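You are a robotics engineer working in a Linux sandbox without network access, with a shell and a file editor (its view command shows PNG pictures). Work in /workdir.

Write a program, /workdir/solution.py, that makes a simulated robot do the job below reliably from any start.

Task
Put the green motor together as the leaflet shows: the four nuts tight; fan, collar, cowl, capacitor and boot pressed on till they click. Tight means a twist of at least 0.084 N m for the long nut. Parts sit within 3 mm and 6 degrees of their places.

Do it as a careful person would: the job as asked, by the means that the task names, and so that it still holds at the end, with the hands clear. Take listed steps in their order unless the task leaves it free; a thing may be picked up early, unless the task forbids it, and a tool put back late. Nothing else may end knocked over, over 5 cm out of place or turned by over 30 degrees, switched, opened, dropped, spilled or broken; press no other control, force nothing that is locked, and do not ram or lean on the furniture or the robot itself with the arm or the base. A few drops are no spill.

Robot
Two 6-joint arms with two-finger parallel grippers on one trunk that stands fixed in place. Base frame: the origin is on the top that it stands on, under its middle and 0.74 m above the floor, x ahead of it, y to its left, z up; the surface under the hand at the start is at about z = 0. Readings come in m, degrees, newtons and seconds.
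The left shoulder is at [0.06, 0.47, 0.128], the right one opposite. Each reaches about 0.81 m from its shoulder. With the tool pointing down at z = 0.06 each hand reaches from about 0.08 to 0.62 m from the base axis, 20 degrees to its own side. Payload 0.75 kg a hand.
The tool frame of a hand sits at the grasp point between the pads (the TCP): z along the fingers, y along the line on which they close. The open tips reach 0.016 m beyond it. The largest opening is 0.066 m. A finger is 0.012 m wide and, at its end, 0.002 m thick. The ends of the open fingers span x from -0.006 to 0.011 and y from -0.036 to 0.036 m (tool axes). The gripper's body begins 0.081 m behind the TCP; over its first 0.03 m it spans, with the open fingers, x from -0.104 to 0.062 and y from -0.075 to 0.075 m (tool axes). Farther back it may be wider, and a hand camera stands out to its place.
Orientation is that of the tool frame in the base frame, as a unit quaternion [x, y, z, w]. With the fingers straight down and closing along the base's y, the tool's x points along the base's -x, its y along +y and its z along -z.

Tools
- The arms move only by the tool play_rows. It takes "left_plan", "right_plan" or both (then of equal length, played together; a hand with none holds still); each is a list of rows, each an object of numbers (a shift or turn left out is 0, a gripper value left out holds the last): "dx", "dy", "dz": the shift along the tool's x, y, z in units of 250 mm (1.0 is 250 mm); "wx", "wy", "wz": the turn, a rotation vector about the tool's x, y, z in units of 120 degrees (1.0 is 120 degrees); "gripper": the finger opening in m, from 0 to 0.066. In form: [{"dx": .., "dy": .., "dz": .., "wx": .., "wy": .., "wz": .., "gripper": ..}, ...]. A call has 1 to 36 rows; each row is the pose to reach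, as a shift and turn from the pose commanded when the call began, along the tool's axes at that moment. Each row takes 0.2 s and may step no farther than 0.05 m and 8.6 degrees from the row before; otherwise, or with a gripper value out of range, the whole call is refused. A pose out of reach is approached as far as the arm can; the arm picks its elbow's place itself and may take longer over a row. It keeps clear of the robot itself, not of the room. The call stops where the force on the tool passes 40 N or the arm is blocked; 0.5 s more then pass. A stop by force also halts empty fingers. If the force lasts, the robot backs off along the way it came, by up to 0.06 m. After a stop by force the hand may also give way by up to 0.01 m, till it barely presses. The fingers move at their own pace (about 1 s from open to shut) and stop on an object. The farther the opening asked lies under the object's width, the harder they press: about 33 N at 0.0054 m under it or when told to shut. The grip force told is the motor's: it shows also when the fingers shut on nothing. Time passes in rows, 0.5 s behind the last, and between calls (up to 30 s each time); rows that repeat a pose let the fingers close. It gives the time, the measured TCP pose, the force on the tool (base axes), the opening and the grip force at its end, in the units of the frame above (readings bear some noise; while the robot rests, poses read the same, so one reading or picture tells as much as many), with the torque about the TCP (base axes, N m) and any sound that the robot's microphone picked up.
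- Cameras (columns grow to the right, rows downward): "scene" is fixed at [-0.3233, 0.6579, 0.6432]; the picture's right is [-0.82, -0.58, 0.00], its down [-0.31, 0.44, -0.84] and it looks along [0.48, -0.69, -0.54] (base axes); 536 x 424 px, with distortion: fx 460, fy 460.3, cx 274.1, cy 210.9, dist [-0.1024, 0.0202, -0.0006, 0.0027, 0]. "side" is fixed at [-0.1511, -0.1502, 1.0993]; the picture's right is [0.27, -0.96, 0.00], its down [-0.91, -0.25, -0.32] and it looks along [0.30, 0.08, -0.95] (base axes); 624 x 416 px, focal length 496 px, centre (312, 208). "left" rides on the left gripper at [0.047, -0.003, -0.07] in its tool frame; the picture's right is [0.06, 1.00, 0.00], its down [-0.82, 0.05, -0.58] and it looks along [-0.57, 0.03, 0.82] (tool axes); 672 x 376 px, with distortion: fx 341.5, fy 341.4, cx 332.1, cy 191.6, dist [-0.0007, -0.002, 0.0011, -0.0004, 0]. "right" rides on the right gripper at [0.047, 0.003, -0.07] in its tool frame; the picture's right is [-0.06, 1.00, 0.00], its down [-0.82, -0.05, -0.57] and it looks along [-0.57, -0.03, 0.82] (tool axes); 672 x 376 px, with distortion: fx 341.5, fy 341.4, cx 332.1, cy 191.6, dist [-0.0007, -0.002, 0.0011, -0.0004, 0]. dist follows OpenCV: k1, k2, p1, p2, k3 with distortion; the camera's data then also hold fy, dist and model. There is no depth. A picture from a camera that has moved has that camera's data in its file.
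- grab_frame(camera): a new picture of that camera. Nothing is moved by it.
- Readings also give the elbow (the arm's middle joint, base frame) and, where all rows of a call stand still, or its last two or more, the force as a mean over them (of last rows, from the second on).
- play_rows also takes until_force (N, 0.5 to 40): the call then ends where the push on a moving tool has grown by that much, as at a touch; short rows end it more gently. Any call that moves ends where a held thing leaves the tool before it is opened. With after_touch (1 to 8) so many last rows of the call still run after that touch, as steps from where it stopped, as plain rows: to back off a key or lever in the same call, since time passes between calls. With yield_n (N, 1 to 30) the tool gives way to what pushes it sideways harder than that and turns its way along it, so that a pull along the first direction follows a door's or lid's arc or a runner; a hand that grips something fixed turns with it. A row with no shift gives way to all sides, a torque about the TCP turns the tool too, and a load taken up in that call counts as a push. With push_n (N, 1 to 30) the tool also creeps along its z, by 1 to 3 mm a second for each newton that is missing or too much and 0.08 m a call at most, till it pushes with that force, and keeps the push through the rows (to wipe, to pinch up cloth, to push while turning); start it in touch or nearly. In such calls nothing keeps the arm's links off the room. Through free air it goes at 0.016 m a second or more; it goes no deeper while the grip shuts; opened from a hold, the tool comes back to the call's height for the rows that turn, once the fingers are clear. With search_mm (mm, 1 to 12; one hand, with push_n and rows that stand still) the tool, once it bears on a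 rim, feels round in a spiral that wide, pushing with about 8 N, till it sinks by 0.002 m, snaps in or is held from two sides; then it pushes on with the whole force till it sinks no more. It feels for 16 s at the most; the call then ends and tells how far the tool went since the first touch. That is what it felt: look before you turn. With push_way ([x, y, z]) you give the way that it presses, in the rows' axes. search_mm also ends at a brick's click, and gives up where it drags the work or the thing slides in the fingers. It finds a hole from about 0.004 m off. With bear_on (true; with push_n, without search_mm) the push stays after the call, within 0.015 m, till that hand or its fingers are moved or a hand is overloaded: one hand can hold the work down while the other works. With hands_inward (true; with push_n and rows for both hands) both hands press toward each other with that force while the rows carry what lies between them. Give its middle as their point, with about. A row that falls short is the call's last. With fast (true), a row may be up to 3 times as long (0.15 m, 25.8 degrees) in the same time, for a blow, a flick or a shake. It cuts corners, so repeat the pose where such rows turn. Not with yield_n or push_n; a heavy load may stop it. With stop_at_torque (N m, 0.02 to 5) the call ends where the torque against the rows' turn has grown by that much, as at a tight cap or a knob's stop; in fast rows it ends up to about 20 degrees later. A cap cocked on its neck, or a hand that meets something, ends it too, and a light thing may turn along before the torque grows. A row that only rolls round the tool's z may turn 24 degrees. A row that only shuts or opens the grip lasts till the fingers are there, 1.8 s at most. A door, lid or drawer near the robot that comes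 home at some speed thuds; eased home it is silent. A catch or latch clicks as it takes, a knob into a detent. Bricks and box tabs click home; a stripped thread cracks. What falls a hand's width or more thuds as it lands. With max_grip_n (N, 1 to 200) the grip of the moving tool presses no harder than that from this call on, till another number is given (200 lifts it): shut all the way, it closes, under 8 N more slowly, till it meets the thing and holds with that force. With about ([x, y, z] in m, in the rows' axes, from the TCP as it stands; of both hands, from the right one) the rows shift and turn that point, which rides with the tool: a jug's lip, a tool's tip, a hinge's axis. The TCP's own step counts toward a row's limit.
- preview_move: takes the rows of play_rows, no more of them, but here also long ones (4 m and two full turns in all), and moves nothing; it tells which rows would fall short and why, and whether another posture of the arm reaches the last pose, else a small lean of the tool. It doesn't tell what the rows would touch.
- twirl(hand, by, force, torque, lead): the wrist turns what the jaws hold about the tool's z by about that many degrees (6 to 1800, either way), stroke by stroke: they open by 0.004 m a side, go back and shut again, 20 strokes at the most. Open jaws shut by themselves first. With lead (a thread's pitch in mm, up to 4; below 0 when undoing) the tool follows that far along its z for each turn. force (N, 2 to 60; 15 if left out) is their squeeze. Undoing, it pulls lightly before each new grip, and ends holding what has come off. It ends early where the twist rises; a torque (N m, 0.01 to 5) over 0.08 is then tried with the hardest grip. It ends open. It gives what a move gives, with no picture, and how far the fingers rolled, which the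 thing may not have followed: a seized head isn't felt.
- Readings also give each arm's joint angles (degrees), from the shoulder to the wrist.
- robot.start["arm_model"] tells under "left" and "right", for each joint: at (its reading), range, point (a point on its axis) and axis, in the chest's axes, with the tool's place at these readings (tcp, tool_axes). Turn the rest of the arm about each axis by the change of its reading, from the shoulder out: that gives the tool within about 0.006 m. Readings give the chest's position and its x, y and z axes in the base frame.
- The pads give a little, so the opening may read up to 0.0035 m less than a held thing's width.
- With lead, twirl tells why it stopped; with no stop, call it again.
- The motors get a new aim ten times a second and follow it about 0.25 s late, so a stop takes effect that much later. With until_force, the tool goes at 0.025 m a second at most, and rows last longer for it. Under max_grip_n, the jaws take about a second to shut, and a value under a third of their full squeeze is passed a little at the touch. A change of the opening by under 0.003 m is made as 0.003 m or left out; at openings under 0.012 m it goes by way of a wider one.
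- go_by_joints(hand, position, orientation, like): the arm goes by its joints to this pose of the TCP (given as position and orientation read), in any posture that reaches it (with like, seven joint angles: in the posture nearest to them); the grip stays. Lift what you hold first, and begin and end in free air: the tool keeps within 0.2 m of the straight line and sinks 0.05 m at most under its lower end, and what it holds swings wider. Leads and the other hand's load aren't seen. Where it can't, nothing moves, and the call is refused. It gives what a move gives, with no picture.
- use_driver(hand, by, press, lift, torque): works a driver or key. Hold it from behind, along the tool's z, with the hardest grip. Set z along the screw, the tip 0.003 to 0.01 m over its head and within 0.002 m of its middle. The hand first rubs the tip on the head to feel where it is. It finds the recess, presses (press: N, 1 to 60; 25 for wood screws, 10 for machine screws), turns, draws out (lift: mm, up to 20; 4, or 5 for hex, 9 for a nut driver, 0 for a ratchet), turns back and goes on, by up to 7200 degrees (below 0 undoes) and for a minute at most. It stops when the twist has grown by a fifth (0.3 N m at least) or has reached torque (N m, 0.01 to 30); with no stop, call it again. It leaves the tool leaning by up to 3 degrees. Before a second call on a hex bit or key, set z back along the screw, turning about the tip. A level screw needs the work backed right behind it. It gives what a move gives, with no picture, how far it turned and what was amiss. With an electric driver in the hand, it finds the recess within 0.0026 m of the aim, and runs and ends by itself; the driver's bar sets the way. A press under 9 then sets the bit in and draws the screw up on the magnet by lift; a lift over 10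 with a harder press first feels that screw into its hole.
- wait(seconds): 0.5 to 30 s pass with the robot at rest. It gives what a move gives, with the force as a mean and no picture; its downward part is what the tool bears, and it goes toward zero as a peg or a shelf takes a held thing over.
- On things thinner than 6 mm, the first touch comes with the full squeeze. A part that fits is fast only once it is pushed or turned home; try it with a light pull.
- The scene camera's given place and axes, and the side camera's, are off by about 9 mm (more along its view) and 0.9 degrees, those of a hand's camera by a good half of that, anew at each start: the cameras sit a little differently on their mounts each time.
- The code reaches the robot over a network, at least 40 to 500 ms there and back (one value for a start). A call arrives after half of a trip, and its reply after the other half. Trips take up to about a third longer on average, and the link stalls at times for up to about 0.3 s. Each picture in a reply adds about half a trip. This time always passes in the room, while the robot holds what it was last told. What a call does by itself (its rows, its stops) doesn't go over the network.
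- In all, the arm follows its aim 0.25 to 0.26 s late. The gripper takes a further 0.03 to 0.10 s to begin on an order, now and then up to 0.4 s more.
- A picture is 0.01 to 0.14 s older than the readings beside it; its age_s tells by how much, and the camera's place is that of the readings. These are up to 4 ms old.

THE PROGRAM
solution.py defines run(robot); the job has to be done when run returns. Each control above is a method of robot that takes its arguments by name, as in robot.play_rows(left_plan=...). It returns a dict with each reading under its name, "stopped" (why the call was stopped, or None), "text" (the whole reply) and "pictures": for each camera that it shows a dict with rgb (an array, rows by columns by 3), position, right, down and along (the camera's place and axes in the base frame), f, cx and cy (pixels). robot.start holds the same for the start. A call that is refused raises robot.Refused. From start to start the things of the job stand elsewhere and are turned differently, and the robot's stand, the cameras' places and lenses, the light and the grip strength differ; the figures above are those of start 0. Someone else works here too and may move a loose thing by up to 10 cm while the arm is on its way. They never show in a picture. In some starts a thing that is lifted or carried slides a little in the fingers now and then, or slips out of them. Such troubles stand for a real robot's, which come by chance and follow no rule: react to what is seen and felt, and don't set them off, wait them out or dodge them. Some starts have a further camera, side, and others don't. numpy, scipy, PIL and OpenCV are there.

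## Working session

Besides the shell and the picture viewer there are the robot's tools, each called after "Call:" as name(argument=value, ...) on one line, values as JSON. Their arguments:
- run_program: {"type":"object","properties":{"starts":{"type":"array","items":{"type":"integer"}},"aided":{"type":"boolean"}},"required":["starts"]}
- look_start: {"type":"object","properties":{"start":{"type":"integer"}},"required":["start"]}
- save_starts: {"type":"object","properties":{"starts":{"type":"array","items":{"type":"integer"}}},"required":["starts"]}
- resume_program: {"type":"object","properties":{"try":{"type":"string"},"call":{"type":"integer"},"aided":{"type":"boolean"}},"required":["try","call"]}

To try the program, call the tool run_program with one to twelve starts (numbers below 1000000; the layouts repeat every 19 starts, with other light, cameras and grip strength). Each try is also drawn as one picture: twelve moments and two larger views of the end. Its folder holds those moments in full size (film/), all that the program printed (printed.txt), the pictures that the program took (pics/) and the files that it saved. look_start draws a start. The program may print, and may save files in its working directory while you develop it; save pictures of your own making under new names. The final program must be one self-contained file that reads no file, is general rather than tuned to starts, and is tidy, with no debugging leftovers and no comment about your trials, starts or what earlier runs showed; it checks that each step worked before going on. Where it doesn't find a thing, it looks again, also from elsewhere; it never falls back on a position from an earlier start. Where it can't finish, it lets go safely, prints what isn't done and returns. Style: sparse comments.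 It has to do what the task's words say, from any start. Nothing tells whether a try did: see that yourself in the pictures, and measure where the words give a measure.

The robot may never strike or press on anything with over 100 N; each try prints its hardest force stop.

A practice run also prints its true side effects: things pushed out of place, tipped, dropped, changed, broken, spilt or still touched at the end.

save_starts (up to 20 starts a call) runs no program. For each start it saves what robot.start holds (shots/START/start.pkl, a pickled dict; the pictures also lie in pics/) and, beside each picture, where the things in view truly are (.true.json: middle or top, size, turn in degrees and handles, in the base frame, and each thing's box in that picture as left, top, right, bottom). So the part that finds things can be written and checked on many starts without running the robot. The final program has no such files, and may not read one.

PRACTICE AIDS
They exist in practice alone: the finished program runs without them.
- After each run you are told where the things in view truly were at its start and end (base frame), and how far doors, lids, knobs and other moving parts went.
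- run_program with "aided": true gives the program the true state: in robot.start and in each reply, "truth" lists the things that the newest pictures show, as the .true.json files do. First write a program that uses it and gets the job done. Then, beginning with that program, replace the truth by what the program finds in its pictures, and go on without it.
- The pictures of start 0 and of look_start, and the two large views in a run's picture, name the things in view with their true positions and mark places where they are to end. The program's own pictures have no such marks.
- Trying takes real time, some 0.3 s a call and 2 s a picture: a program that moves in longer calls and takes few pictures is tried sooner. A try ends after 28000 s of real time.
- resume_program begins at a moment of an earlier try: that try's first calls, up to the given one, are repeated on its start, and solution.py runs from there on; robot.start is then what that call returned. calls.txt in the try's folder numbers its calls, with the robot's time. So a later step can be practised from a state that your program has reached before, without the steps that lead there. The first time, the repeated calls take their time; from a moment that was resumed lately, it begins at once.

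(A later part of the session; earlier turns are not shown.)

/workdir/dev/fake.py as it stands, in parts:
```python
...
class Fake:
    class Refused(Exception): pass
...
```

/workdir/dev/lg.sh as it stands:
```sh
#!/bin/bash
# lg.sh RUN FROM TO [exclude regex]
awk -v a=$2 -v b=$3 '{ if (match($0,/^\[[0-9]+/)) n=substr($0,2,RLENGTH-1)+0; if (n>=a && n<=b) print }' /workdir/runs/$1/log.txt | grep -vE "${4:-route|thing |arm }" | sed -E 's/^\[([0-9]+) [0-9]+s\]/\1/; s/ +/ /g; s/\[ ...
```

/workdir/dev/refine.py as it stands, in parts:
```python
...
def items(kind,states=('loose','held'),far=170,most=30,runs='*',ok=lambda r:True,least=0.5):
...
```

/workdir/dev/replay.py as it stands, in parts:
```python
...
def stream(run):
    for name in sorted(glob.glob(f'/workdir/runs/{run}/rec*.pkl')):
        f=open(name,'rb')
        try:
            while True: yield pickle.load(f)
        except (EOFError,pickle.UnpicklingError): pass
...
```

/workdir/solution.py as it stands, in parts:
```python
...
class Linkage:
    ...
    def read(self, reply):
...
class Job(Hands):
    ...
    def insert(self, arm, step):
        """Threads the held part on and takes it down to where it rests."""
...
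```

```bash
cd /workdir && echo == 17; bash dev/lg.sh 021_start17 466 480 'settle|view' 230; echo == 19; bash dev/lg.sh 021_start19 1076 1113 'settle|view' 230; cat dev/calls.py
```

```text
== 17
466 feel nut 0.5 0.85 0.61 [-0.08 0.05 0.25 -0.08 -0.3 -0.03]
471 ===== collar cpu 241 real 1973
471 plan collar right 2.57 [494.48 -432.85 0.] tilt 0.0 [4.85 25.48 95.64 0. 58.89 4.45]
471 route 63.5 0 0 18 [30.0, 30.0]
472 reply play_rows {'stopped': 'stopped in row 15 (right hand): the force on the tool passed its limit at 52 N (the readings are from after the stop); the commanded pose is now the measured one'}
472 stopped right stopped in row 15 (right hand): the force on the tool passed its limit at 52 N (the readings are from after the stop); the commanded pose is now the measured one []
473 TROUBLE the right hand was stopped on its way 
473 plan collar right 2.76 [494.48 -432.85 0.] tilt 0.0 [5.08 25.42 95.73 0. 58.85 -25.32]
473 route 63.5 0 0 18 [30.0, 30.0]
474 reply play_rows {'stopped': 'stopped in row 4 (right hand): the force on the tool passed its limit at 49 N (the readings are from after the stop); the commanded pose is now the measured one'}
474 stopped right stopped in row 4 (right hand): the force on the tool passed its limit at 49 N (the readings are from after the stop); the commanded pose is now the measured one []
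475 TROUBLE the right hand was stopped on its way 
475 plan collar right 2.84 [494.48 -432.85 0.] tilt 0.0 [4.63 25.38 95.8 0. 58.82 34.23]
475 route 63.5 0 0 18 [30.0, 30.0]
476 reply play_rows {'stopped': 'stopped in row 8 (right hand): the force on the tool passed its limit at 40 N (the readings are from after the stop); the commanded pose is now the measured one'}
476 stopped right stopped in row 8 (right hand): the force on the tool passed its limit at 40 N (the readings are from after the stop); the commanded pose is now the measured one []
477 TROUBLE the right hand was stopped on its way 
477 plan collar right 3.03 [494.48 -432.85 0.] tilt 0.0 [5.26 25.23 96.05 0. 58.71 -55.13]
477 route 63.5 0 0 18 [30.0, 30.0]
478 reply play_rows {'stopped': 'stopped in row 6 (right hand): the force on the tool passed its limit at 48 N (the readings are from after the stop); the commanded pose is now the measured one'}
478 stopped right stopped in row 6 (right hand): the force on the tool passed its limit at 48 N (the readings are from after the stop); the commanded pose is now the measured one []
479 TROUBLE the right hand was stopped on its way 
479 RESULT collar not even taken
479 ===== fan cpu 243 real 2001
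479 plan fan right 1.85 [220.66 -189.24 -0.05] tilt 9.92 [60.12 1.36 130.57 0.27 38.15 -2.17]
479 route 88.01 0 0 18 [(21.48316192626953), 30.0]
480 route 133.64 0 140 18 [30.0, 30.0]
== 19
1079 reply play_rows {'stopped': 'stopped in row 1 (right hand): the force on the tool passed its limit at 41 N (the readings are from after the stop); the commanded pose is now the measured one'}
1079 stopped right stopped in row 1 (right hand): the force on the tool passed its limit at 41 N (the readings are from after the stop); the commanded pose is now the measured one []
1080 TROUBLE the right hand was stopped on its way 
1083 plan fan right 2.76 [89.91 -145.95 -0.08] tilt 19.93 [85.38 -2.82 138.24 -2.39 24.7 4.76]
1083 route 52.65 0 0 18 [(11.909751892089844), 30.0]
1098 reply play_rows {'stopped': 'stopped in row 1 (right hand): the force on the tool passed its limit at 42 N (the readings are from after the stop); the commanded pose is now the measured one'}
1098 stopped right stopped in row 1 (right hand): the force on the tool passed its limit at 42 N (the readings are from after the stop); the commanded pose is now the measured one []
1099 TROUBLE the right hand was stopped on its way 
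1102 found fan [92.01 -128.05 0.] 0.02 0.72 0.68
1106 plan fan right 3.59 [91.97 -128.27 -0.01] tilt 20.0 [90.68 1.27 133.09 -20.5 29.84 46.99]
1106 route 46.44 0 0 18 [(11.924575846275328), 30.0]
1111 reply play_rows {'stopped': 'stopped in row 4 (right hand): the force on the tool passed its limit at 40 N (the readings are from after the stop); the commanded pose is now the measured one'}
1111 stopped right stopped in row 4 (right hand): the force on the tool passed its limit at 40 N (the readings are from after the stop); the commanded pose is now the measured one []
1112 TROUBLE the right hand was stopped on its way 
"""calls.py RUN A B: requests and replies."""
import sys,pickle,numpy as np
np.set_printoptions(precision=1,suppress=True,linewidth=200)
run,a,b=sys.argv[1],int(sys.argv[2]),int(sys.argv[3]); sys.path.insert(0,'/workdir/dev'); from replay import stream; f=stream(run); next(f)
import re
first=int(re.match(r'\[(\d+)',open(f'/workdir/runs/{run}/log.txt').readline()).group(1)) if 'state' in open(f'/workdir/runs/{run}/solution.py').read().split('OPTS=')[1].split('\n')[0] else 0
for i in range(first+1,b+1):
    n,k,d=next(f)
    if i<a: continue
    side=next((s for s in('left','right') if s+'_plan' in k),k.get('hand',k.get('camera')))
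    rows=k.get(f'{side}_plan'); s=''
    if rows: r=rows[-1]; s='%d rows last %s g%s'%(len(rows),np.array([r[c] for c in('dx','dy','dz','wx','wy','wz')])*np.repeat([250,120],3),r.get('gripper'))
    if isinstance(d,dict) and f'{side}_position' in d: s+=' -> p%s q%s F%s w%.1f %s'%(1000*np.array(d[side+'_position']),np.delete(d[side+'_joint angles'],2),np.array(d[side+'_contact_force']),1000*d[side+'_grip_width'],(d['stopped'] or '')[:70])
    print(i,n[:4],side[0],s)
```

```bash
cd /workdir && cat dev/mont.py; python dev/mont.py v/a.png 2 0.6 0 runs/021_start22/o/072.jpg runs/021_start22/o/103.jpg runs/021_start22/o/093.jpg runs/021_start16/o/214.jpg; ls runs/021_start16/o | sed -n 60,75p | tr '\n' ' '
```

```text
import sys,cv2,numpy as np,os
# mont.py out cols scale rot files...
out,cols,sc,rot=sys.argv[1],int(sys.argv[2]),float(sys.argv[3]),int(sys.argv[4])
ims=[]
for f in sys.argv[5:]:
    im=cv2.imread(f)
    if rot: im=im[::-1,::-1]
    im=cv2.resize(im,None,fx=sc,fy=sc,interpolation=cv2.INTER_CUBIC if sc>1 else cv2.INTER_AREA)
    cv2.putText(im,os.path.basename(f)[:-4],(4,14),0,0.5,(0,255,255),1); ims.append(im)
h=max(i.shape[0] for i in ims); w=max(i.shape[1] for i in ims)
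ims=[cv2.copyMakeBorder(i,0,h-i.shape[0],0,w-i.shape[1],0) for i in ims]
while len(ims)%cols: ims.append(np.zeros_like(ims[0]))
cv2.imwrite(out,np.vstack([np.hstack(ims[i:i+cols]) for i in range(0,len(ims),cols)]))
228.jpg 230.jpg 239.jpg 244.jpg 250.jpg 252.jpg 254.jpg 261.jpg 264.jpg 269.jpg 276.jpg 278.jpg 280.jpg 283.jpg 288.jpg 291.jpg 
```

View /workdir/v/a.png

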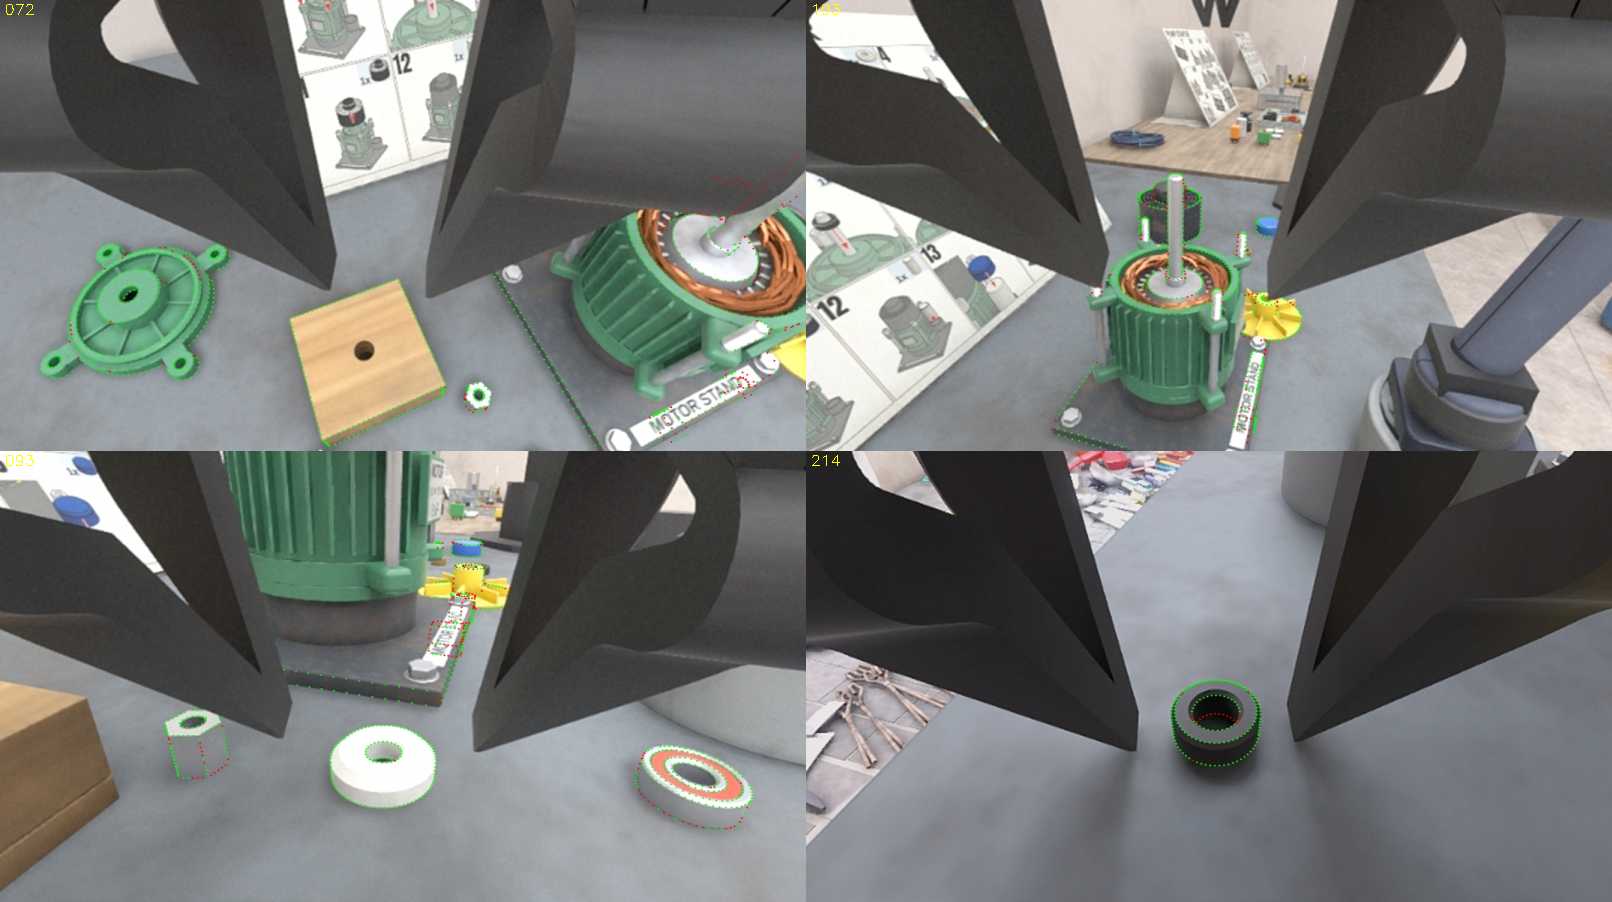

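```bash
cd /workdir && for f in runs/01[5-9]_*/log.txt runs/021_*/log.txt; do r=$(echo $f | cut -d/ -f2); grep -A6 "closed dust seal" $f | grep -E "closed dust|slipped|feel dust" | sed -E 's/^\[([0-9]+) [0-9]+s\]/\1/; s/ +/ /g; s/closed dust seal/C/; s/feel dust seal 0.5/F/; s/TROUBLE the dust seal has slipped out of the fingers/SLIP/' | cut -c1-62 | tr '\n' '|' | sed "s/^/$r /"; echo; done | grep -v '^$' | cut -c1-260; python dev/calls.py 021_start16 214 218;  python dev/calls.py 021_start18 253 257
```

```text
015_start0 159 C 12.2 32.6 [ 6.48 0.11 20.1 ]|170 C 12.2 33.5 [ 5.42 0.06 20.12]|181 C 12.2 33.2 [ 5.57 -0.56 19.71]|192 C 12.6 32.9 [ 5.14 -0.3 19.91]|203 C 12.6 32.8 [ 5.61 0.04 19.74]|
015_start1 183 C 12.2 32.9 [ 2.96 0.42 17.87]|201 C 12.2 33.2 [ 2.2 -0.66 17.21]|219 C 12.2 32.9 [ 4.14 -0.56 18.51]|237 C 12.2 33.5 [ 3.02 -0.47 18.22]|255 C 12.2 32.5 [ 4.04 0.09 18.51]|
015_start2 198 C 12.5 32.8 [ 2.48 -0.48 17.5 ]|215 C 12.5 32.9 [ 3.42 0.03 18.25]|232 C 12.5 33.0 [ 2.32 -0.26 17.62]|249 C 12.5 33.0 [ 3.87 -0.02 18.66]|268 C 12.5 33.4 [ 3.57 0.58 18.27]|
015_start7 189 C 12.6 32.8 [ 3.01 -0.32 18.09]|206 C 12.8 33.2 [ 2.62 0.67 17.17]|223 C 12.8 33.3 [ 3.18 -0.39 17.73]|240 C 12.8 32.8 [ 3.17 0.23 18.52]|258 C 12.8 32.8 [ 3.7 -0.77 18.65]|
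016_start0 159 C 18.0 3.2 [ 6.74 -0.11 19.9 ]|161 F 0.63 0.92 [-0.79 0.97 -1.12 0.07 0.08 -0.01]|161 feel dust seal 2.5 0.75 0.97 [-1.38 4.38 -3.29 2.81 0.97 -|163 F 0.74 0.99 [-0.05 0.25 -0.19 -0.19 0.18 -0.17]|
017_start0 160 C 19.4 1.8 [ 5.36 -1. 19.48]|162 F 0.83 0.97 [-0.69 0.31 -0.53 0.54 0.29 -0.07]|164 F 0.83 0.99 [-0.08 0.34 -0.19 0.43 0.31 -0.18]|
018_start0 560 C 18.0 2.7 [ 5.68 -0.73 20.14]|562 F 0.7 0.97 [-1.25 4.65 -1.69 1.53 0.66 -0.23]|562 feel dust seal 1.2 0.72 0.97 [-1.37 5.17 -1.98 1.98 0.96 -|562 feel dust seal 3.5 0.73 0.97 [-1.38 5.32 -2.06 2.08 0.93 -|
018_start3 447 C 18.6 4.0 [ 2.84 -1.1 17.33]|449 F 0.58 1.0 [ 0.53 1.69 -0.44 0.39 -0.49 0.01]|449 feel dust seal 1.2 0.59 1.0 [ 0.6 1.71 -0.48 0.49 -0.42 0.|449 feel dust seal 3.5 0.59 1.0 [ 0.6 1.85 -0.68 0.74 -0.62 0.|452 F 0.57 1.0 [ 0.57 1.49 -2.9 0.32 -0
018_start6 479 C 18.2 3.5 [ 3.47 -0.01 18.41]|481 F 0.49 1.0 [-0.92 1.41 0.21 0.9 -0.45 -0.01]|481 feel dust seal 1.2 0.51 1.0 [-0.93 1.51 0.08 1.27 -0.42 -0|481 feel dust seal 3.5 0.52 1.0 [-0.93 1.58 -0.02 1.37 -0.42 -|484 F 0.51 1.0 [-0.1 1.51 -2.78 0.9 -0.
019_start1 504 C 19.4 1.5 [ 3.45 0.21 18.17]|506 F 0.72 1.0 [-0.67 1.62 0.65 0.21 0.19 0. ]|506 feel dust seal 1.2 0.75 1.0 [-0.72 2.07 -0.11 0.82 0.47 0.|506 feel dust seal 3.5 0.74 1.0 [-0.74 2.2 -0.33 0.96 0.52 0.0|506 feel dust seal 2 0.74 1.0 [-0.75 2.2 -
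019_start10 633 C 19.4 1.3 [ 4.42 -0.22 19.27]|635 F 0.75 1.0 [ 0.58 1.37 1.19 0.67 -0.24 -0.06]|637 F 0.76 1.0 [ 0.06 0.08 -0.16 -0.01 0.03 -0.01]|
019_start3 684 C 19.2 1.0 [ 3.19 -0.49 17.69]|686 F 0.7 1.0 [-0.48 -0.09 -1.68 -0.52 0.27 0.02]|686 feel dust seal 1.2 0.75 1.0 [-0.31 0.25 -2.33 -0.14 0.11 0|686 feel dust seal 3.5 0.75 1.0 [-0.3 0.28 -2.38 -0.1 0.09 0.3|686 feel dust seal 2 0.74 1.0 [-0.32 0
019_start4 459 C 19.2 0.5 [ 2.95 0.4 18.35]|461 F 0.68 1.0 [ 0.36 0.2 0.69 0.3 0.87 -0.02]|461 feel dust seal 1.2 0.67 1.0 [ 0.41 0.17 0.84 0.26 1.1 -0.2|461 feel dust seal 3.5 0.7 1.0 [ 0.41 0.18 0.84 0.29 1.14 -0.3|461 feel dust seal 2 0.67 1.0 [ 0.43 0.19 0
019_start8 523 C 19.6 0.7 [ 3.78 -0.62 17.72]|525 F 0.74 1.0 [-0.36 1.12 1.1 0.1 0.12 -0. ]|527 F 0.74 1.0 [-0.01 -0.13 0.2 -0.18 -0.03 0. ]|
019_start9 429 C 19.3 1.2 [ 6.74 -0.35 21.23]|431 F 0.87 0.48 [-0.65 0.39 0.3 0.57 0.62 -0.37]|433 F 0.89 0.91 [ 0.03 0.07 -0.04 0.05 0.03 -0.03]|
021_start13 228 C 19.4 1.1 [ 3.95 0.91 18.14]|230 F 0.74 1.0 [-0.17 1.14 0.36 0.44 -0.09 -0.02]|253 C 19.4 1.1 [ 3.8 -0.56 17.58]|255 F 0.74 1.0 [ 0.22 1.74 0.29 -0.27 0.11 -0.01]|
021_start15 207 C 19.4 1.7 [ 3.82 -0.15 18.53]|209 F 0.81 1.0 [-0.23 -1.04 -0.92 -0.57 -0.14 -0.01]|231 C 19.4 1.1 [ 3.56 -0.26 18.8 ]|233 F 0.35 1.0 [-0.55 -0.08 0.24 0.85 -0.16 -0. ]|233 feel dust seal 1.2 0.77 1.0 [-0.35 3.26 0.67 0.7 0.04 -0.0|
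021_start16 215 C 19.2 2.8 [ 3.48 0.07 18.65]|216 SLIP |237 C 19.2 1.2 [ 3.26 0.14 18.52]|239 F 0.81 0.94 [-0.48 0.5 0.28 0.65 0.17 0.06]|259 C 19.2 1.4 [ 3.63 0.09 17.67]|261 F 0.78 1.0 [-0.34 0.01 0.25 -0.15 0.29 0. ]|
021_start17 205 C 19.4 1.1 [ 3.45 0.45 17.93]|207 F 0.77 1.0 [ 0.48 0.44 0.73 -0. -0.64 0. ]|283 C 19.6 0.9 [ 3.48 -0.66 17.74]|285 F 0.81 1.0 [ 0.06 0.11 -0.03 0.1 -0.11 0. ]|
021_start18 254 C 19.4 2.9 [ 3.73 -0.29 18.81]|255 SLIP |272 C 19.2 0.6 [ 3.75 -0.36 18.79]|274 F 0.75 0.96 [-0.09 -0.01 -0.09 0.44 0.45 -0.07]|289 C 19.2 0.1 [ 4.94 0.34 20.59]|291 F 0.12 0.88 [-0.22 1.17 2.08 -1.03 0.28 -0.03]|291 feel dust seal 1.2 0.13 0.9
021_start19 285 C 19.4 0.9 [ 5.26 0.61 20.86]|287 F 0.8 1.0 [ 0.68 0.17 0.52 -0.32 0.09 0.19]|308 C 19.2 0.8 [ 3.11 0.94 17.79]|310 F 0.7 1.0 [-0.31 0.55 -0.7 0.08 0.09 0. ]|310 feel dust seal 1.2 0.71 1.0 [-0.5 1.06 -1.55 0.91 0.58 -0.|310 feel dust seal 3.5 
021_start20 203 C 19.5 3.0 [ 2.99 -0. 17.38]|204 SLIP |230 C 24.3 0.0 [ 3.47 0.02 17.91]|252 C 19.5 0.8 [ 2.99 0.27 18.01]|254 F 0.76 1.0 [-0.93 0.23 0.33 0.17 0.33 0.01]|274 C 19.2 0.1 [ 4.24 0.75 18.05]|276 F 0.78 1.0 [-0.76 -0.07 0.57 0.13 0.45 -0. ]|
021_start21 216 C 19.5 0.6 [ 2.73 0.46 18.62]|218 F 0.79 1.0 [-0.63 0.56 0.33 0.31 0.18 0.01]|243 C 19.5 1.0 [ 4.2 0.79 18.29]|245 F 0.77 1.0 [ 0.35 0.97 1.04 0.38 -0.13 -0.01]|
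021_start22 172 C 19.2 1.0 [ 3.06 0.2 18.06]|174 F 0.74 1.0 [-0.5 1.34 0.67 0.44 0.08 0.01]|198 C 19.2 0.9 [ 3.04 -0.09 18.48]|200 F 0.75 1.0 [-0.47 0.69 0.05 0.1 0.14 0.02]|
021_start23 152 C 19.2 1.2 [ 3.25 0.92 18.49]|154 F 0.78 1.0 [ 0.19 0.24 -0.12 0.23 -0.03 -0.06]|
214 grab r 
215 play r 1 rows last [0. 0. 0. 0. 0. 0.] g0.01895 -> p[ -37.  -157.9   13.8] q[107.4   4.5 130.2  -0.2  36.6  -2.4] F[1.7 0.1 3.4] w19.2 
216 play r 6 rows last [-12.7  -1.1 -41.9   0.2  -1.3  -0.1] gNone -> p[ -37.8 -158.1   27.6] q[107.6   2.6 129.1  -0.4  39.7  -1.9] F[-0.1 -0.5 -2.3] w19.0 stopped in row 3 (right hand): the held thing left the tool; the comma
217 play r 1 rows last [0. 0. 0. 0. 0. 0.] g0.03 -> p[ -37.8 -158.    27.7] q[107.6   2.6 129.1  -0.4  39.7  -1.9] F[-0.7  0.9  0.5] w30.0 
218 play r 5 rows last [-13.2  -0.8 -34.5   0.1  -2.    0. ] gNone -> p[ -38.9 -154.4   57.5] q[107.6  -1.1 126.6  -0.5  45.1  -2. ] F[ 0.7  0.2 -1.4] w30.0 
253 grab r 
254 play r 1 rows last [0. 0. 0. 0. 0. 0.] g0.01895 -> p[ -39.  -145.4   18.8] q[105.7   6.  126.7   3.5  39.1 -16.7] F[ 0.3 -1.2  4.4] w19.4 
255 play r 6 rows last [-11.5  -2.  -43.5   0.6  -1.3   0.4] gNone -> p[ -38.5 -145.5   36.8] q[105.7   3.6 125.5   3.   42.9 -16.3] F[-0.3 -0.2 -2.3] w19.0 stopped in row 4 (right hand): the held thing left the tool; the comma
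256 play r 1 rows last [0. 0. 0. 0. 0. 0.] g0.03 -> p[ -38.8 -145.4   37. ] q[105.7   3.6 125.5   3.1  42.9 -16.3] F[0.1 0.  0.6] w29.9 
257 play r 6 rows last [-12.5  -2.3 -36.7   0.7  -2.1   0.4] gNone -> p[ -38.7 -141.7   68.4] q[105.7  -0.1 122.9   2.4  48.1 -15.4] F[-0.7 -0.1 -1.6] w29.9 
```

```bash
cd /workdir && export OMP_NUM_THREADS=1 OPENBLAS_NUM_THREADS=1 && cat > dev/harvest.py <<'E'
"""harvest.py RUN...: replays a run with its own program and saves the state after each studied picture to /workdir/data/RUN/NNN.pkl"""
import sys,os,pickle,io
sys.path.insert(0,'/workdir/dev'); import replay
class Lazy(replay.Played):
    def __init__(s,run):
        s.it=replay.stream(run); s.start=next(s.it)
    def __getattr__(s,name):
        def call(**kw):
            r=next(s.it,None)
            if r is None: raise KeyboardInterrupt
            n,k,d=r
            if n!=name: print('diverged',name,n); raise KeyboardInterrupt
            if isinstance(d,tuple): raise s.Refused(*d)
            return d
        return call
for run in sys.argv[1:]:
    out='/workdir/data/'+run; os.makedirs(out,exist_ok=True)
    g={'__name__':'solution'}; exec(compile(open(f'/workdir/runs/{run}/solution.py').read(),'prog','exec'),g)
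    g['DEV'].update(dir=out,draw=False); g['OPTS']['limit']=1e9; g['checkpoint']=lambda b,n: g['note']('=====',n)
    R=g['Recorder']; init=R.__init__
    class Null:
        tell=lambda s:0; write=lambda s,b:0; flush=lambda s:0
    def quiet(s,r): s.r,s.Refused,s.start,s.n,s.f=r,r.Refused,r.start,0,Null()
    R.__init__=quiet
    def dump(bench,view):
        if view.number!=g['DEV']['calls']: return
        kept={k:bench.__dict__.pop(k) for k in ('seek','base','lens') if k in bench.__dict__}
        with open('%s/%04d.pkl'%(out,view.number),'wb') as f: g['Saver'](f).dump((bench,view,view.arm.side,g['DEV']['truth']))
        bench.__dict__.update(kept)
    g['note_view']=dump
    g['run'](Lazy(run)); print(run,len(os.listdir(out)),g['DEV']['calls'],flush=True)
E
(timeout 3000 python dev/harvest.py 021_start{13,15,16,17,18} 020_start{13,17} > /tmp/h1.txt 2>&1 &) ; (timeout 3000 python dev/harvest.py 021_start{22,21,20,19,23} 020_start{24,25} > /tmp/h2.txt 2>&1 &) ; for x in "20 132 166" "21 163 176" "22 115 122" "15 297 318"; do set -- $x; echo "== $1"; bash dev/lg.sh 021_start$1 $2 $3 'settle|route|feel' 200; done
```

```text
== 20
133 plan capacitor right 0.44 [165.22 -181.83 -0.03] tilt 9.88 [70.05 -5.39 131.57 -0.18 43.94 0.59]
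135 found capacitor [197.77 -188.59 0.] -0.03 0.9 0.99
135 view 135 right ousing 0.81/0.2/0.7 | acitor 0.16/1.0/0.0 | fan 0.68/0.5/0.7 | cup 0.72/0.4/0.0 | collar 0.88/0.3/0.8
135 TROUBLE the capacitor was not where it had been 
137 plan capacitor right 0.51 [197.72 -188.63 -0.] tilt 10.04 [64.47 -4.36 130.41 -1.22 43.95 5.61]
139 found capacitor [219.54 -192.13 0.] -0.05 0.89 1.0
139 view 139 right ousing 0.75/0.2/0.0 | acitor 0.04/1.0/0.2 | shield 0.58/0.3/1.0
139 TROUBLE the capacitor was not where it had been 
140 plan capacitor right 0.59 [219.49 -192.14 -0.] tilt 0.06 [60.27 2.82 120.99 -0.01 56.13 -9.24]
142 view 142 right ousing 0.75/0.2/0.0 | acitor 0.94/1.0/1.0
144 view 144 right ousing 0.80/0.2/0.0 | acitor 0.91/1.0/1.0
146 view 146 right acitor 0.91/1.0/1.0
147 closed capacitor 28.5 33.1 [2.73 0.55 57.49]
149 view 149 right 
150 DROP capacitor row 11 12 at [135.59 -95.42 90.66]
151 reply play_rows {'heard': 'thud'}
151 ===== fell capacitor cpu 107 real 832
155 view 155 right ousing 0.70/0.7/0.5 | rotor 0.74/0.6/1.0 | acitor 0.28/0.7/0.0 X0 | block 0.80/0.6/0.9 | shield 0.75/0.7/1.0 | cup 0.72/0.7/0.0 | nut 0.77/1.0/1.0
156 FELL capacitor [([103, -157, 15], -1.0, 90)]
156 TROUBLE the capacitor was not found 
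156 RESULT capacitor False None
156 ===== nut cpu 108 real 842
158 plan nut left 4.58 [118.69 254.03 0.04] tilt 0.02 [74.79 -9.11 143.88 0.02 45.22 5.1]
161 view 161 left shield 0.89/0.4/1.0 | block 0.87/0.8/1.0 | linger 0.82/0.4/1.0 s19 | nut 0.83/1.0/1.0 | nut 0.81/0.9/0.3
163 view 163 left shield 0.79/0.3/0.3 | block 0.88/0.6/1.0 | nut 0.84/1.0/1.0 | nut 0.82/1.0/0.1
165 view 165 left shield 0.81/0.2/0.5 | block 0.91/0.4/0.0 | nut 0.86/1.0/0.6 | nut 0.84/1.0/0.1
166 closed nut 12.0 33.1 [0.97 -0.02 21.96]
== 21
163 view 163 right fan 0.80/0.5/0.9 | nut 0.13/0.9/0.9 X0
163 DROP capacitor row 9 10 at [186.75 -93.24 90.27]
164 ===== fell capacitor cpu 102 real 740
168 view 168 right ousing 0.78/0.6/0.5 | rotor 0.78/0.5/1.0 | acitor 0.28/0.7/0.0 X0 | block 0.90/0.3/1.0 s9 | shield 0.75/0.3/1.0 | cup 0.89/0.3/0.0 | nut 0.30/0.7/0.5 X0 | nut 0.71/0.6/1.0
169 FELL capacitor [([174, -205, 15], 11.0, 90)]
169 TROUBLE the capacitor was not found 
169 RESULT capacitor False None
169 ===== nut cpu 102 real 751
175 plan nut left 4.07 [30.42 143.08 -0.] tilt 0.04 [95.08 7.89 122.55 0.05 49.55 49.95]
== 22
115 view 115 right ousing 0.75/0.2/0.2 | fan 0.80/0.8/0.9 s16 | block 0.96/0.5/1.0 | shield 0.60/0.2/1.0
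115 DROP capacitor row 10 12 at [184.71 -100.4 90.95]
116 ===== fell capacitor cpu 77 real 593
120 view 120 right ousing 0.77/0.5/0.6 | rotor 0.76/0.5/1.0 | acitor 0.23/0.7/0.0 X0 | block 0.84/0.4/1.0 | shield 0.75/1.0/1.0 | cup 0.79/0.4/0.0 | linger 0.24/0.9/0.1 X0 | earing 0.87/1.0/1.0
121 FELL capacitor [([206, -142, 28], -107.0, 0)]
121 TROUBLE the capacitor was not found 
121 RESULT capacitor False None
121 ===== nut cpu 78 real 606
== 15
297 view 297 right cowl 0.94/0.3/0.0
297 DROP boot row 1 13 at [227.35 -374.6 45.23]
298 ===== fell boot cpu 133 real 1222
302 view 302 right cowl 0.76/1.0/1.0 | fan 0.74/0.6/0.6 | boot 0.02/0.5/0.6 X0
303 FELL boot [([225, -394, 8], -93.0, 0)]
303 seek ['boot'] right [167.35 -379.91 215.] 2138.61
305 found boot [214.1 -396.96 0.] 0.03 0.86 1.0
305 view 305 right cowl 0.79/1.0/1.0 | fan 0.91/1.0/1.0 | acitor 0.94/1.0/1.0 | boot 0.13/1.0/0.8 | collar 0.72/1.0/0.8 s16 | t seal 0.86/1.0/0.8
306 plan boot right 1.57 [214.02 -396.95 -0.] tilt 0.03 [25.48 -18.74 153.31 -0.03 45.4 -4.65]
308 view 308 right cowl 0.92/0.4/1.0 | boot 0.01/1.0/0.0 X0
308 TROUBLE the boot was not where it had been 
308 seek ['boot'] right [167.35 -379.91 215.] 1961.37
310 view 310 right cowl 0.78/1.0/1.0 | fan 0.92/1.0/0.9 | acitor 0.94/1.0/1.0 | boot 0.06/1.0/0.0 X0 | collar 0.74/1.0/0.8 | t seal 0.88/1.0/0.8
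310 seek ['boot'] right [107.98 -338.34 215.] 492.88
312 view 312 right ousing 0.93/0.4/0.0 | fan 0.93/1.0/0.9 | acitor 0.93/1.0/1.0 | cup 0.83/1.0/0.0 | boot 0.01/1.0/0.0 X0 | linger 0.87/0.9/0.8 X55 | t seal 0.90/1.0/0.9 | collar 0.75/1.0/1.0 | spacer
312 seek ['boot'] left [35.79 332.23 215.] 315.07
314 view 314 left shield 0.89/0.5/1.0 | earing 0.93/1.0/1.0 | nut 0.72/1.0/1.0 | nut 0.80/1.0/1.0 | nut 0.78/1.0/1.0
314 seek ['boot'] right [35.79 -332.03 215.] 247.28
316 view 316 right ousing 0.90/0.3/0.0 | fan 0.89/0.8/1.0 | cup 0.80/0.3/0.0 | linger 0.49/1.0/0.0 X0 | t seal 0.92/1.0/1.0 | collar 0.76/1.0/0.9 s17 | spacer 0.92/1.0/0.4
316 seek ['boot'] left [245.89 383.46 215.] 197.15
318 view 318 left shield 0.85/1.0/1.0 | block 0.97/1.0/1.0
318 seek ['boot'] right [245.89 -383.26 215.] 183.11
```

```bash
cd /workdir && python dev/mont.py v/a.png 2 0.55 0 runs/021_start15/o/{297,305,308,310}.jpg; grep -n "boot" runs/021_start15/log.txt | sed -n 1,12p | cut -c1-160
```

```text
40:[26 49s] found boot  [ 211.76 -393.8     0.  ] -0.01 0.97 1.0
46:[26 49s] view 23 left fan 0.86/0.9/1.0 | cup 0.76/0.5/0.0 | boot 0.93/0.7/1.0
47:[26 49s] view 25 left cowl 0.88/0.9/1.0 | fan 0.77/0.9/0.9 | acitor 0.91/0.6/1.0 | nut 0.43/1.0/0.9 X0 | boot 0.96/1.0/1.0
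53:[26 49s]   thing boot loose  [ 212.22 -395.35   -0.02] yaw 0.3 lean 0.0 [1.49 1.25 0.1 ]
160:[115 199s] view 115 left ousing 0.80/0.6/0.8 | rotor 0.79/0.6/1.0 | fan 0.88/1.0/1.0 | cup 0.79/0.4/0.0 | boot 0.96/1.0/1.0 | t seal 0.85/1.0/1.0
309:[273 437s] view 273 left earing 0.82/1.0/1.0 | fan 0.67/0.9/1.0 | nut 0.67/0.4/0.0 X0 | linger 0.17/1.0/0.0 X0 | nut 0.39/0.6/0.0 X0 | boot 0.77/1.0/1.0
316:[280 445s] view 280 left nut 0.60/0.5/1.0 | fan 0.63/0.6/1.0 | boot 0.77/0.9/1.0
325:[287 455s] ===== boot cpu 131 real 1193
326:[288 455s] plan boot right 1.55 [ 215.57 -395.68   -0.15] tilt 0.04 [ 25.67 -18.28 152.97  -0.06  45.3   -4.8 ]
328:[290 459s] view 290 right cowl 0.86/0.5/1.0 | boot 0.92/1.0/1.0
329:[292 461s] view 292 right cowl 0.95/0.2/0.0 | boot 0.93/1.0/1.0
331:[294 463s] view 294 right boot 0.93/1.0/1.0
```

View /workdir/v/a.png

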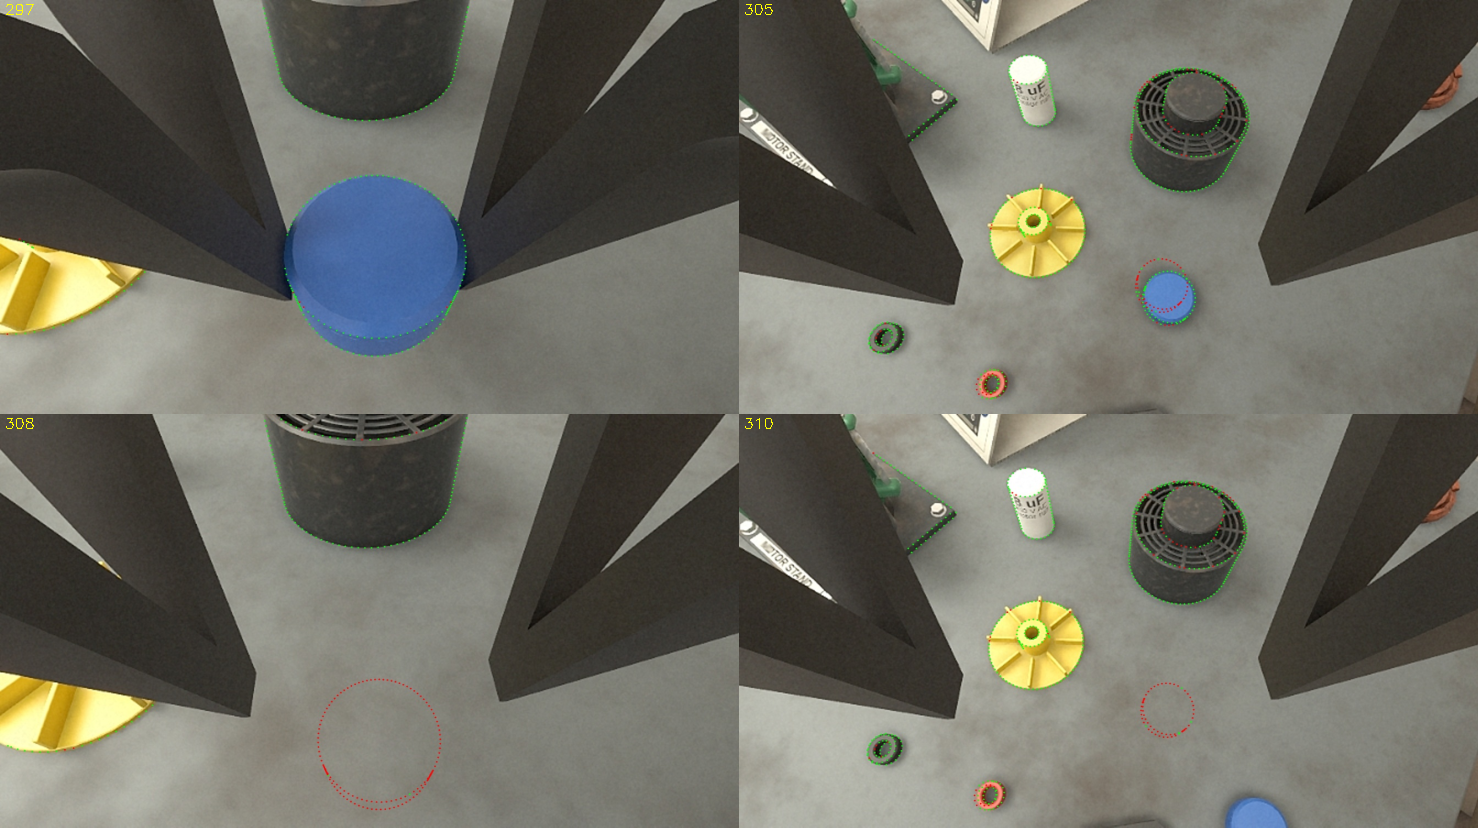

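```bash
cd /workdir && ls start0/pics runs/021_start15 | head -30; python - <<'E'
import sys; sys.path.insert(0,'/workdir/dev')
import replay,cv2,numpy as np
ims=[]
for i,r in enumerate(replay.stream('021_start15')):
    if i==0:
        for k,p in r['pictures'].items():
            if k in('side',): ims.append(p['rgb'])
    elif r[0]=='grab_frame' and r[1]['camera']=='scene' and i>320:
        ims.append(r[2]['pictures']['scene']['rgb']); print([(t['name'],t['centre']) for t in r[2]['truth'] if 'boot' in t['name']]); break
ims.append(cv2.imread('start0/pics/000_side.png')[...,::-1])
ims=[cv2.resize(np.ascontiguousarray(i[...,::-1]),None,fx=560/i.shape[0],fy=560/i.shape[0],interpolation=cv2.INTER_CUBIC) for i in ims[-2:]]
cv2.imwrite('v/a.png',np.hstack(ims))
E
cat /tmp/h1.txt /tmp/h2.txt
```

```text
runs/021_start15:
calls.txt
film
film.png
log.txt
o
pics
printed.txt
rec000.pkl
rec001.pkl
rec002.pkl
rec003.pkl
rec004.pkl
rec005.pkl
solution.py
state_bearing_241.pkl
state_boot_287.pkl
state_capacitor_121.pkl
state_collar_740.pkl
state_cowl_905.pkl
state_dustseal_197.pkl
state_endshield_863.pkl
state_fan_823.pkl
state_fellbearing_259.pkl
state_fellboot_298.pkl
state_fellcapacitor_132.pkl
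state_fellcollar_771.pkl
state_fellcowl_915.pkl
state_felldustseal_210.pkl
state_fellendshield_878.pkl
[('blue capacitor boot', [0.197, -0.482, 0.008])]
```

View /workdir/v/a.png

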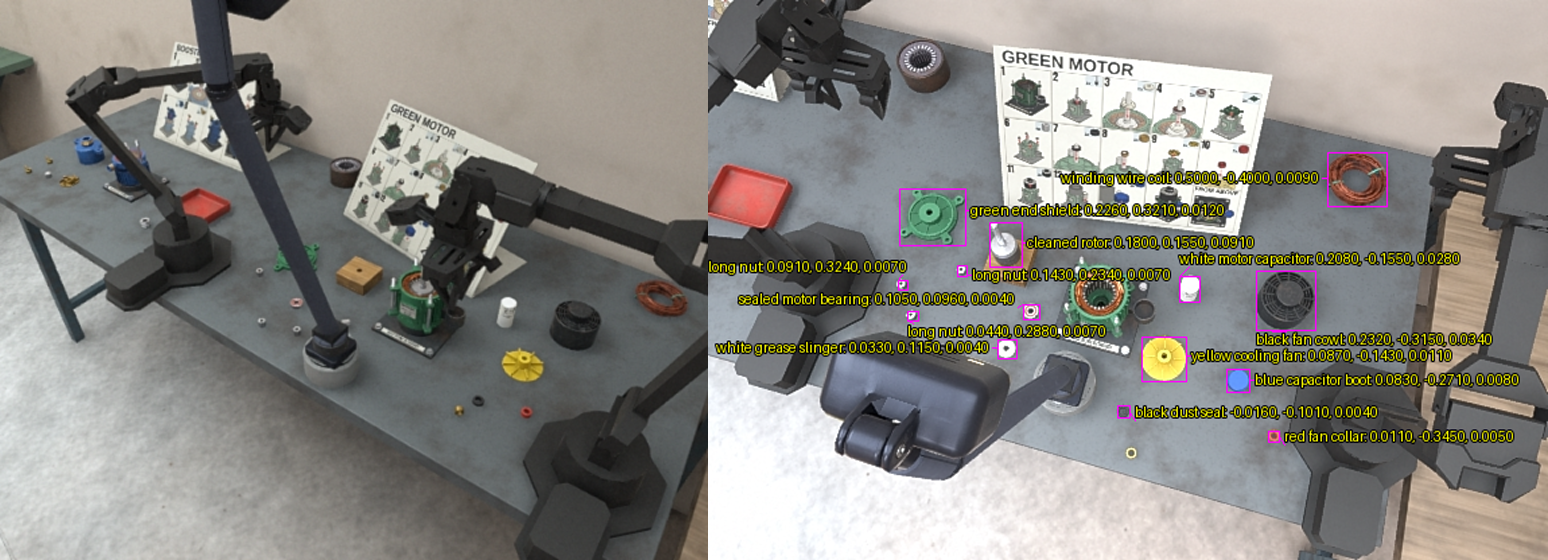

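```bash
cd /workdir && sleep 420; cat /tmp/h1.txt /tmp/h2.txt; ls data/* | head -5; for d in data/*; do echo $d $(ls $d | wc -l); done; python - <<'E'
import sys; sys.path.insert(0,'/workdir/dev')
import replay
for i,r in enumerate(replay.stream('021_start22')):
    if i==103: print(r[2]['truth'][:3]); break
E
```

```text
021_start13 160 515
021_start15 187 934
021_start22 146 531
021_start21 147 556
data/021_start13:
0008.pkl
0010.pkl
0012.pkl
0014.pkl
data/021_start13 160
data/021_start15 187
data/021_start16 63
data/021_start20 85
data/021_start21 147
data/021_start22 146
[{'name': 'cleaned rotor', 'centre': [0.19, -0.02, 0.097], 'size': [0.045, 0.045, 0.165], 'yaw': -111.0, 'tilt': 0, 'foot_top_z': [0.014, 0.179]}, {'name': 'white grease slinger', 'centre': [0.11, 0.178, 0.004], 'size': [0.03, 0.03, 0.008], 'yaw': -75.0, 'tilt': 0, 'foot_top_z': [0.0, 0.008]}, {'name': 'sealed motor bearing', 'centre': [0.047, 0.075, 0.004], 'size': [0.026, 0.026, 0.008], 'yaw': -68.0, 'tilt': 0, 'foot_top_z': [0.0, 0.008]}]
```

```bash
cd /workdir && python dev/mont.py v/a.png 3 0.42 0 runs/020_start13/o/{040,043,047}.jpg runs/020_start17/o/{046,049,051}.jpg runs/020_start24/o/{050,053,055}.jpg runs/020_start25/o/{040,043,045}.jpg
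```

```text
(no output)
```

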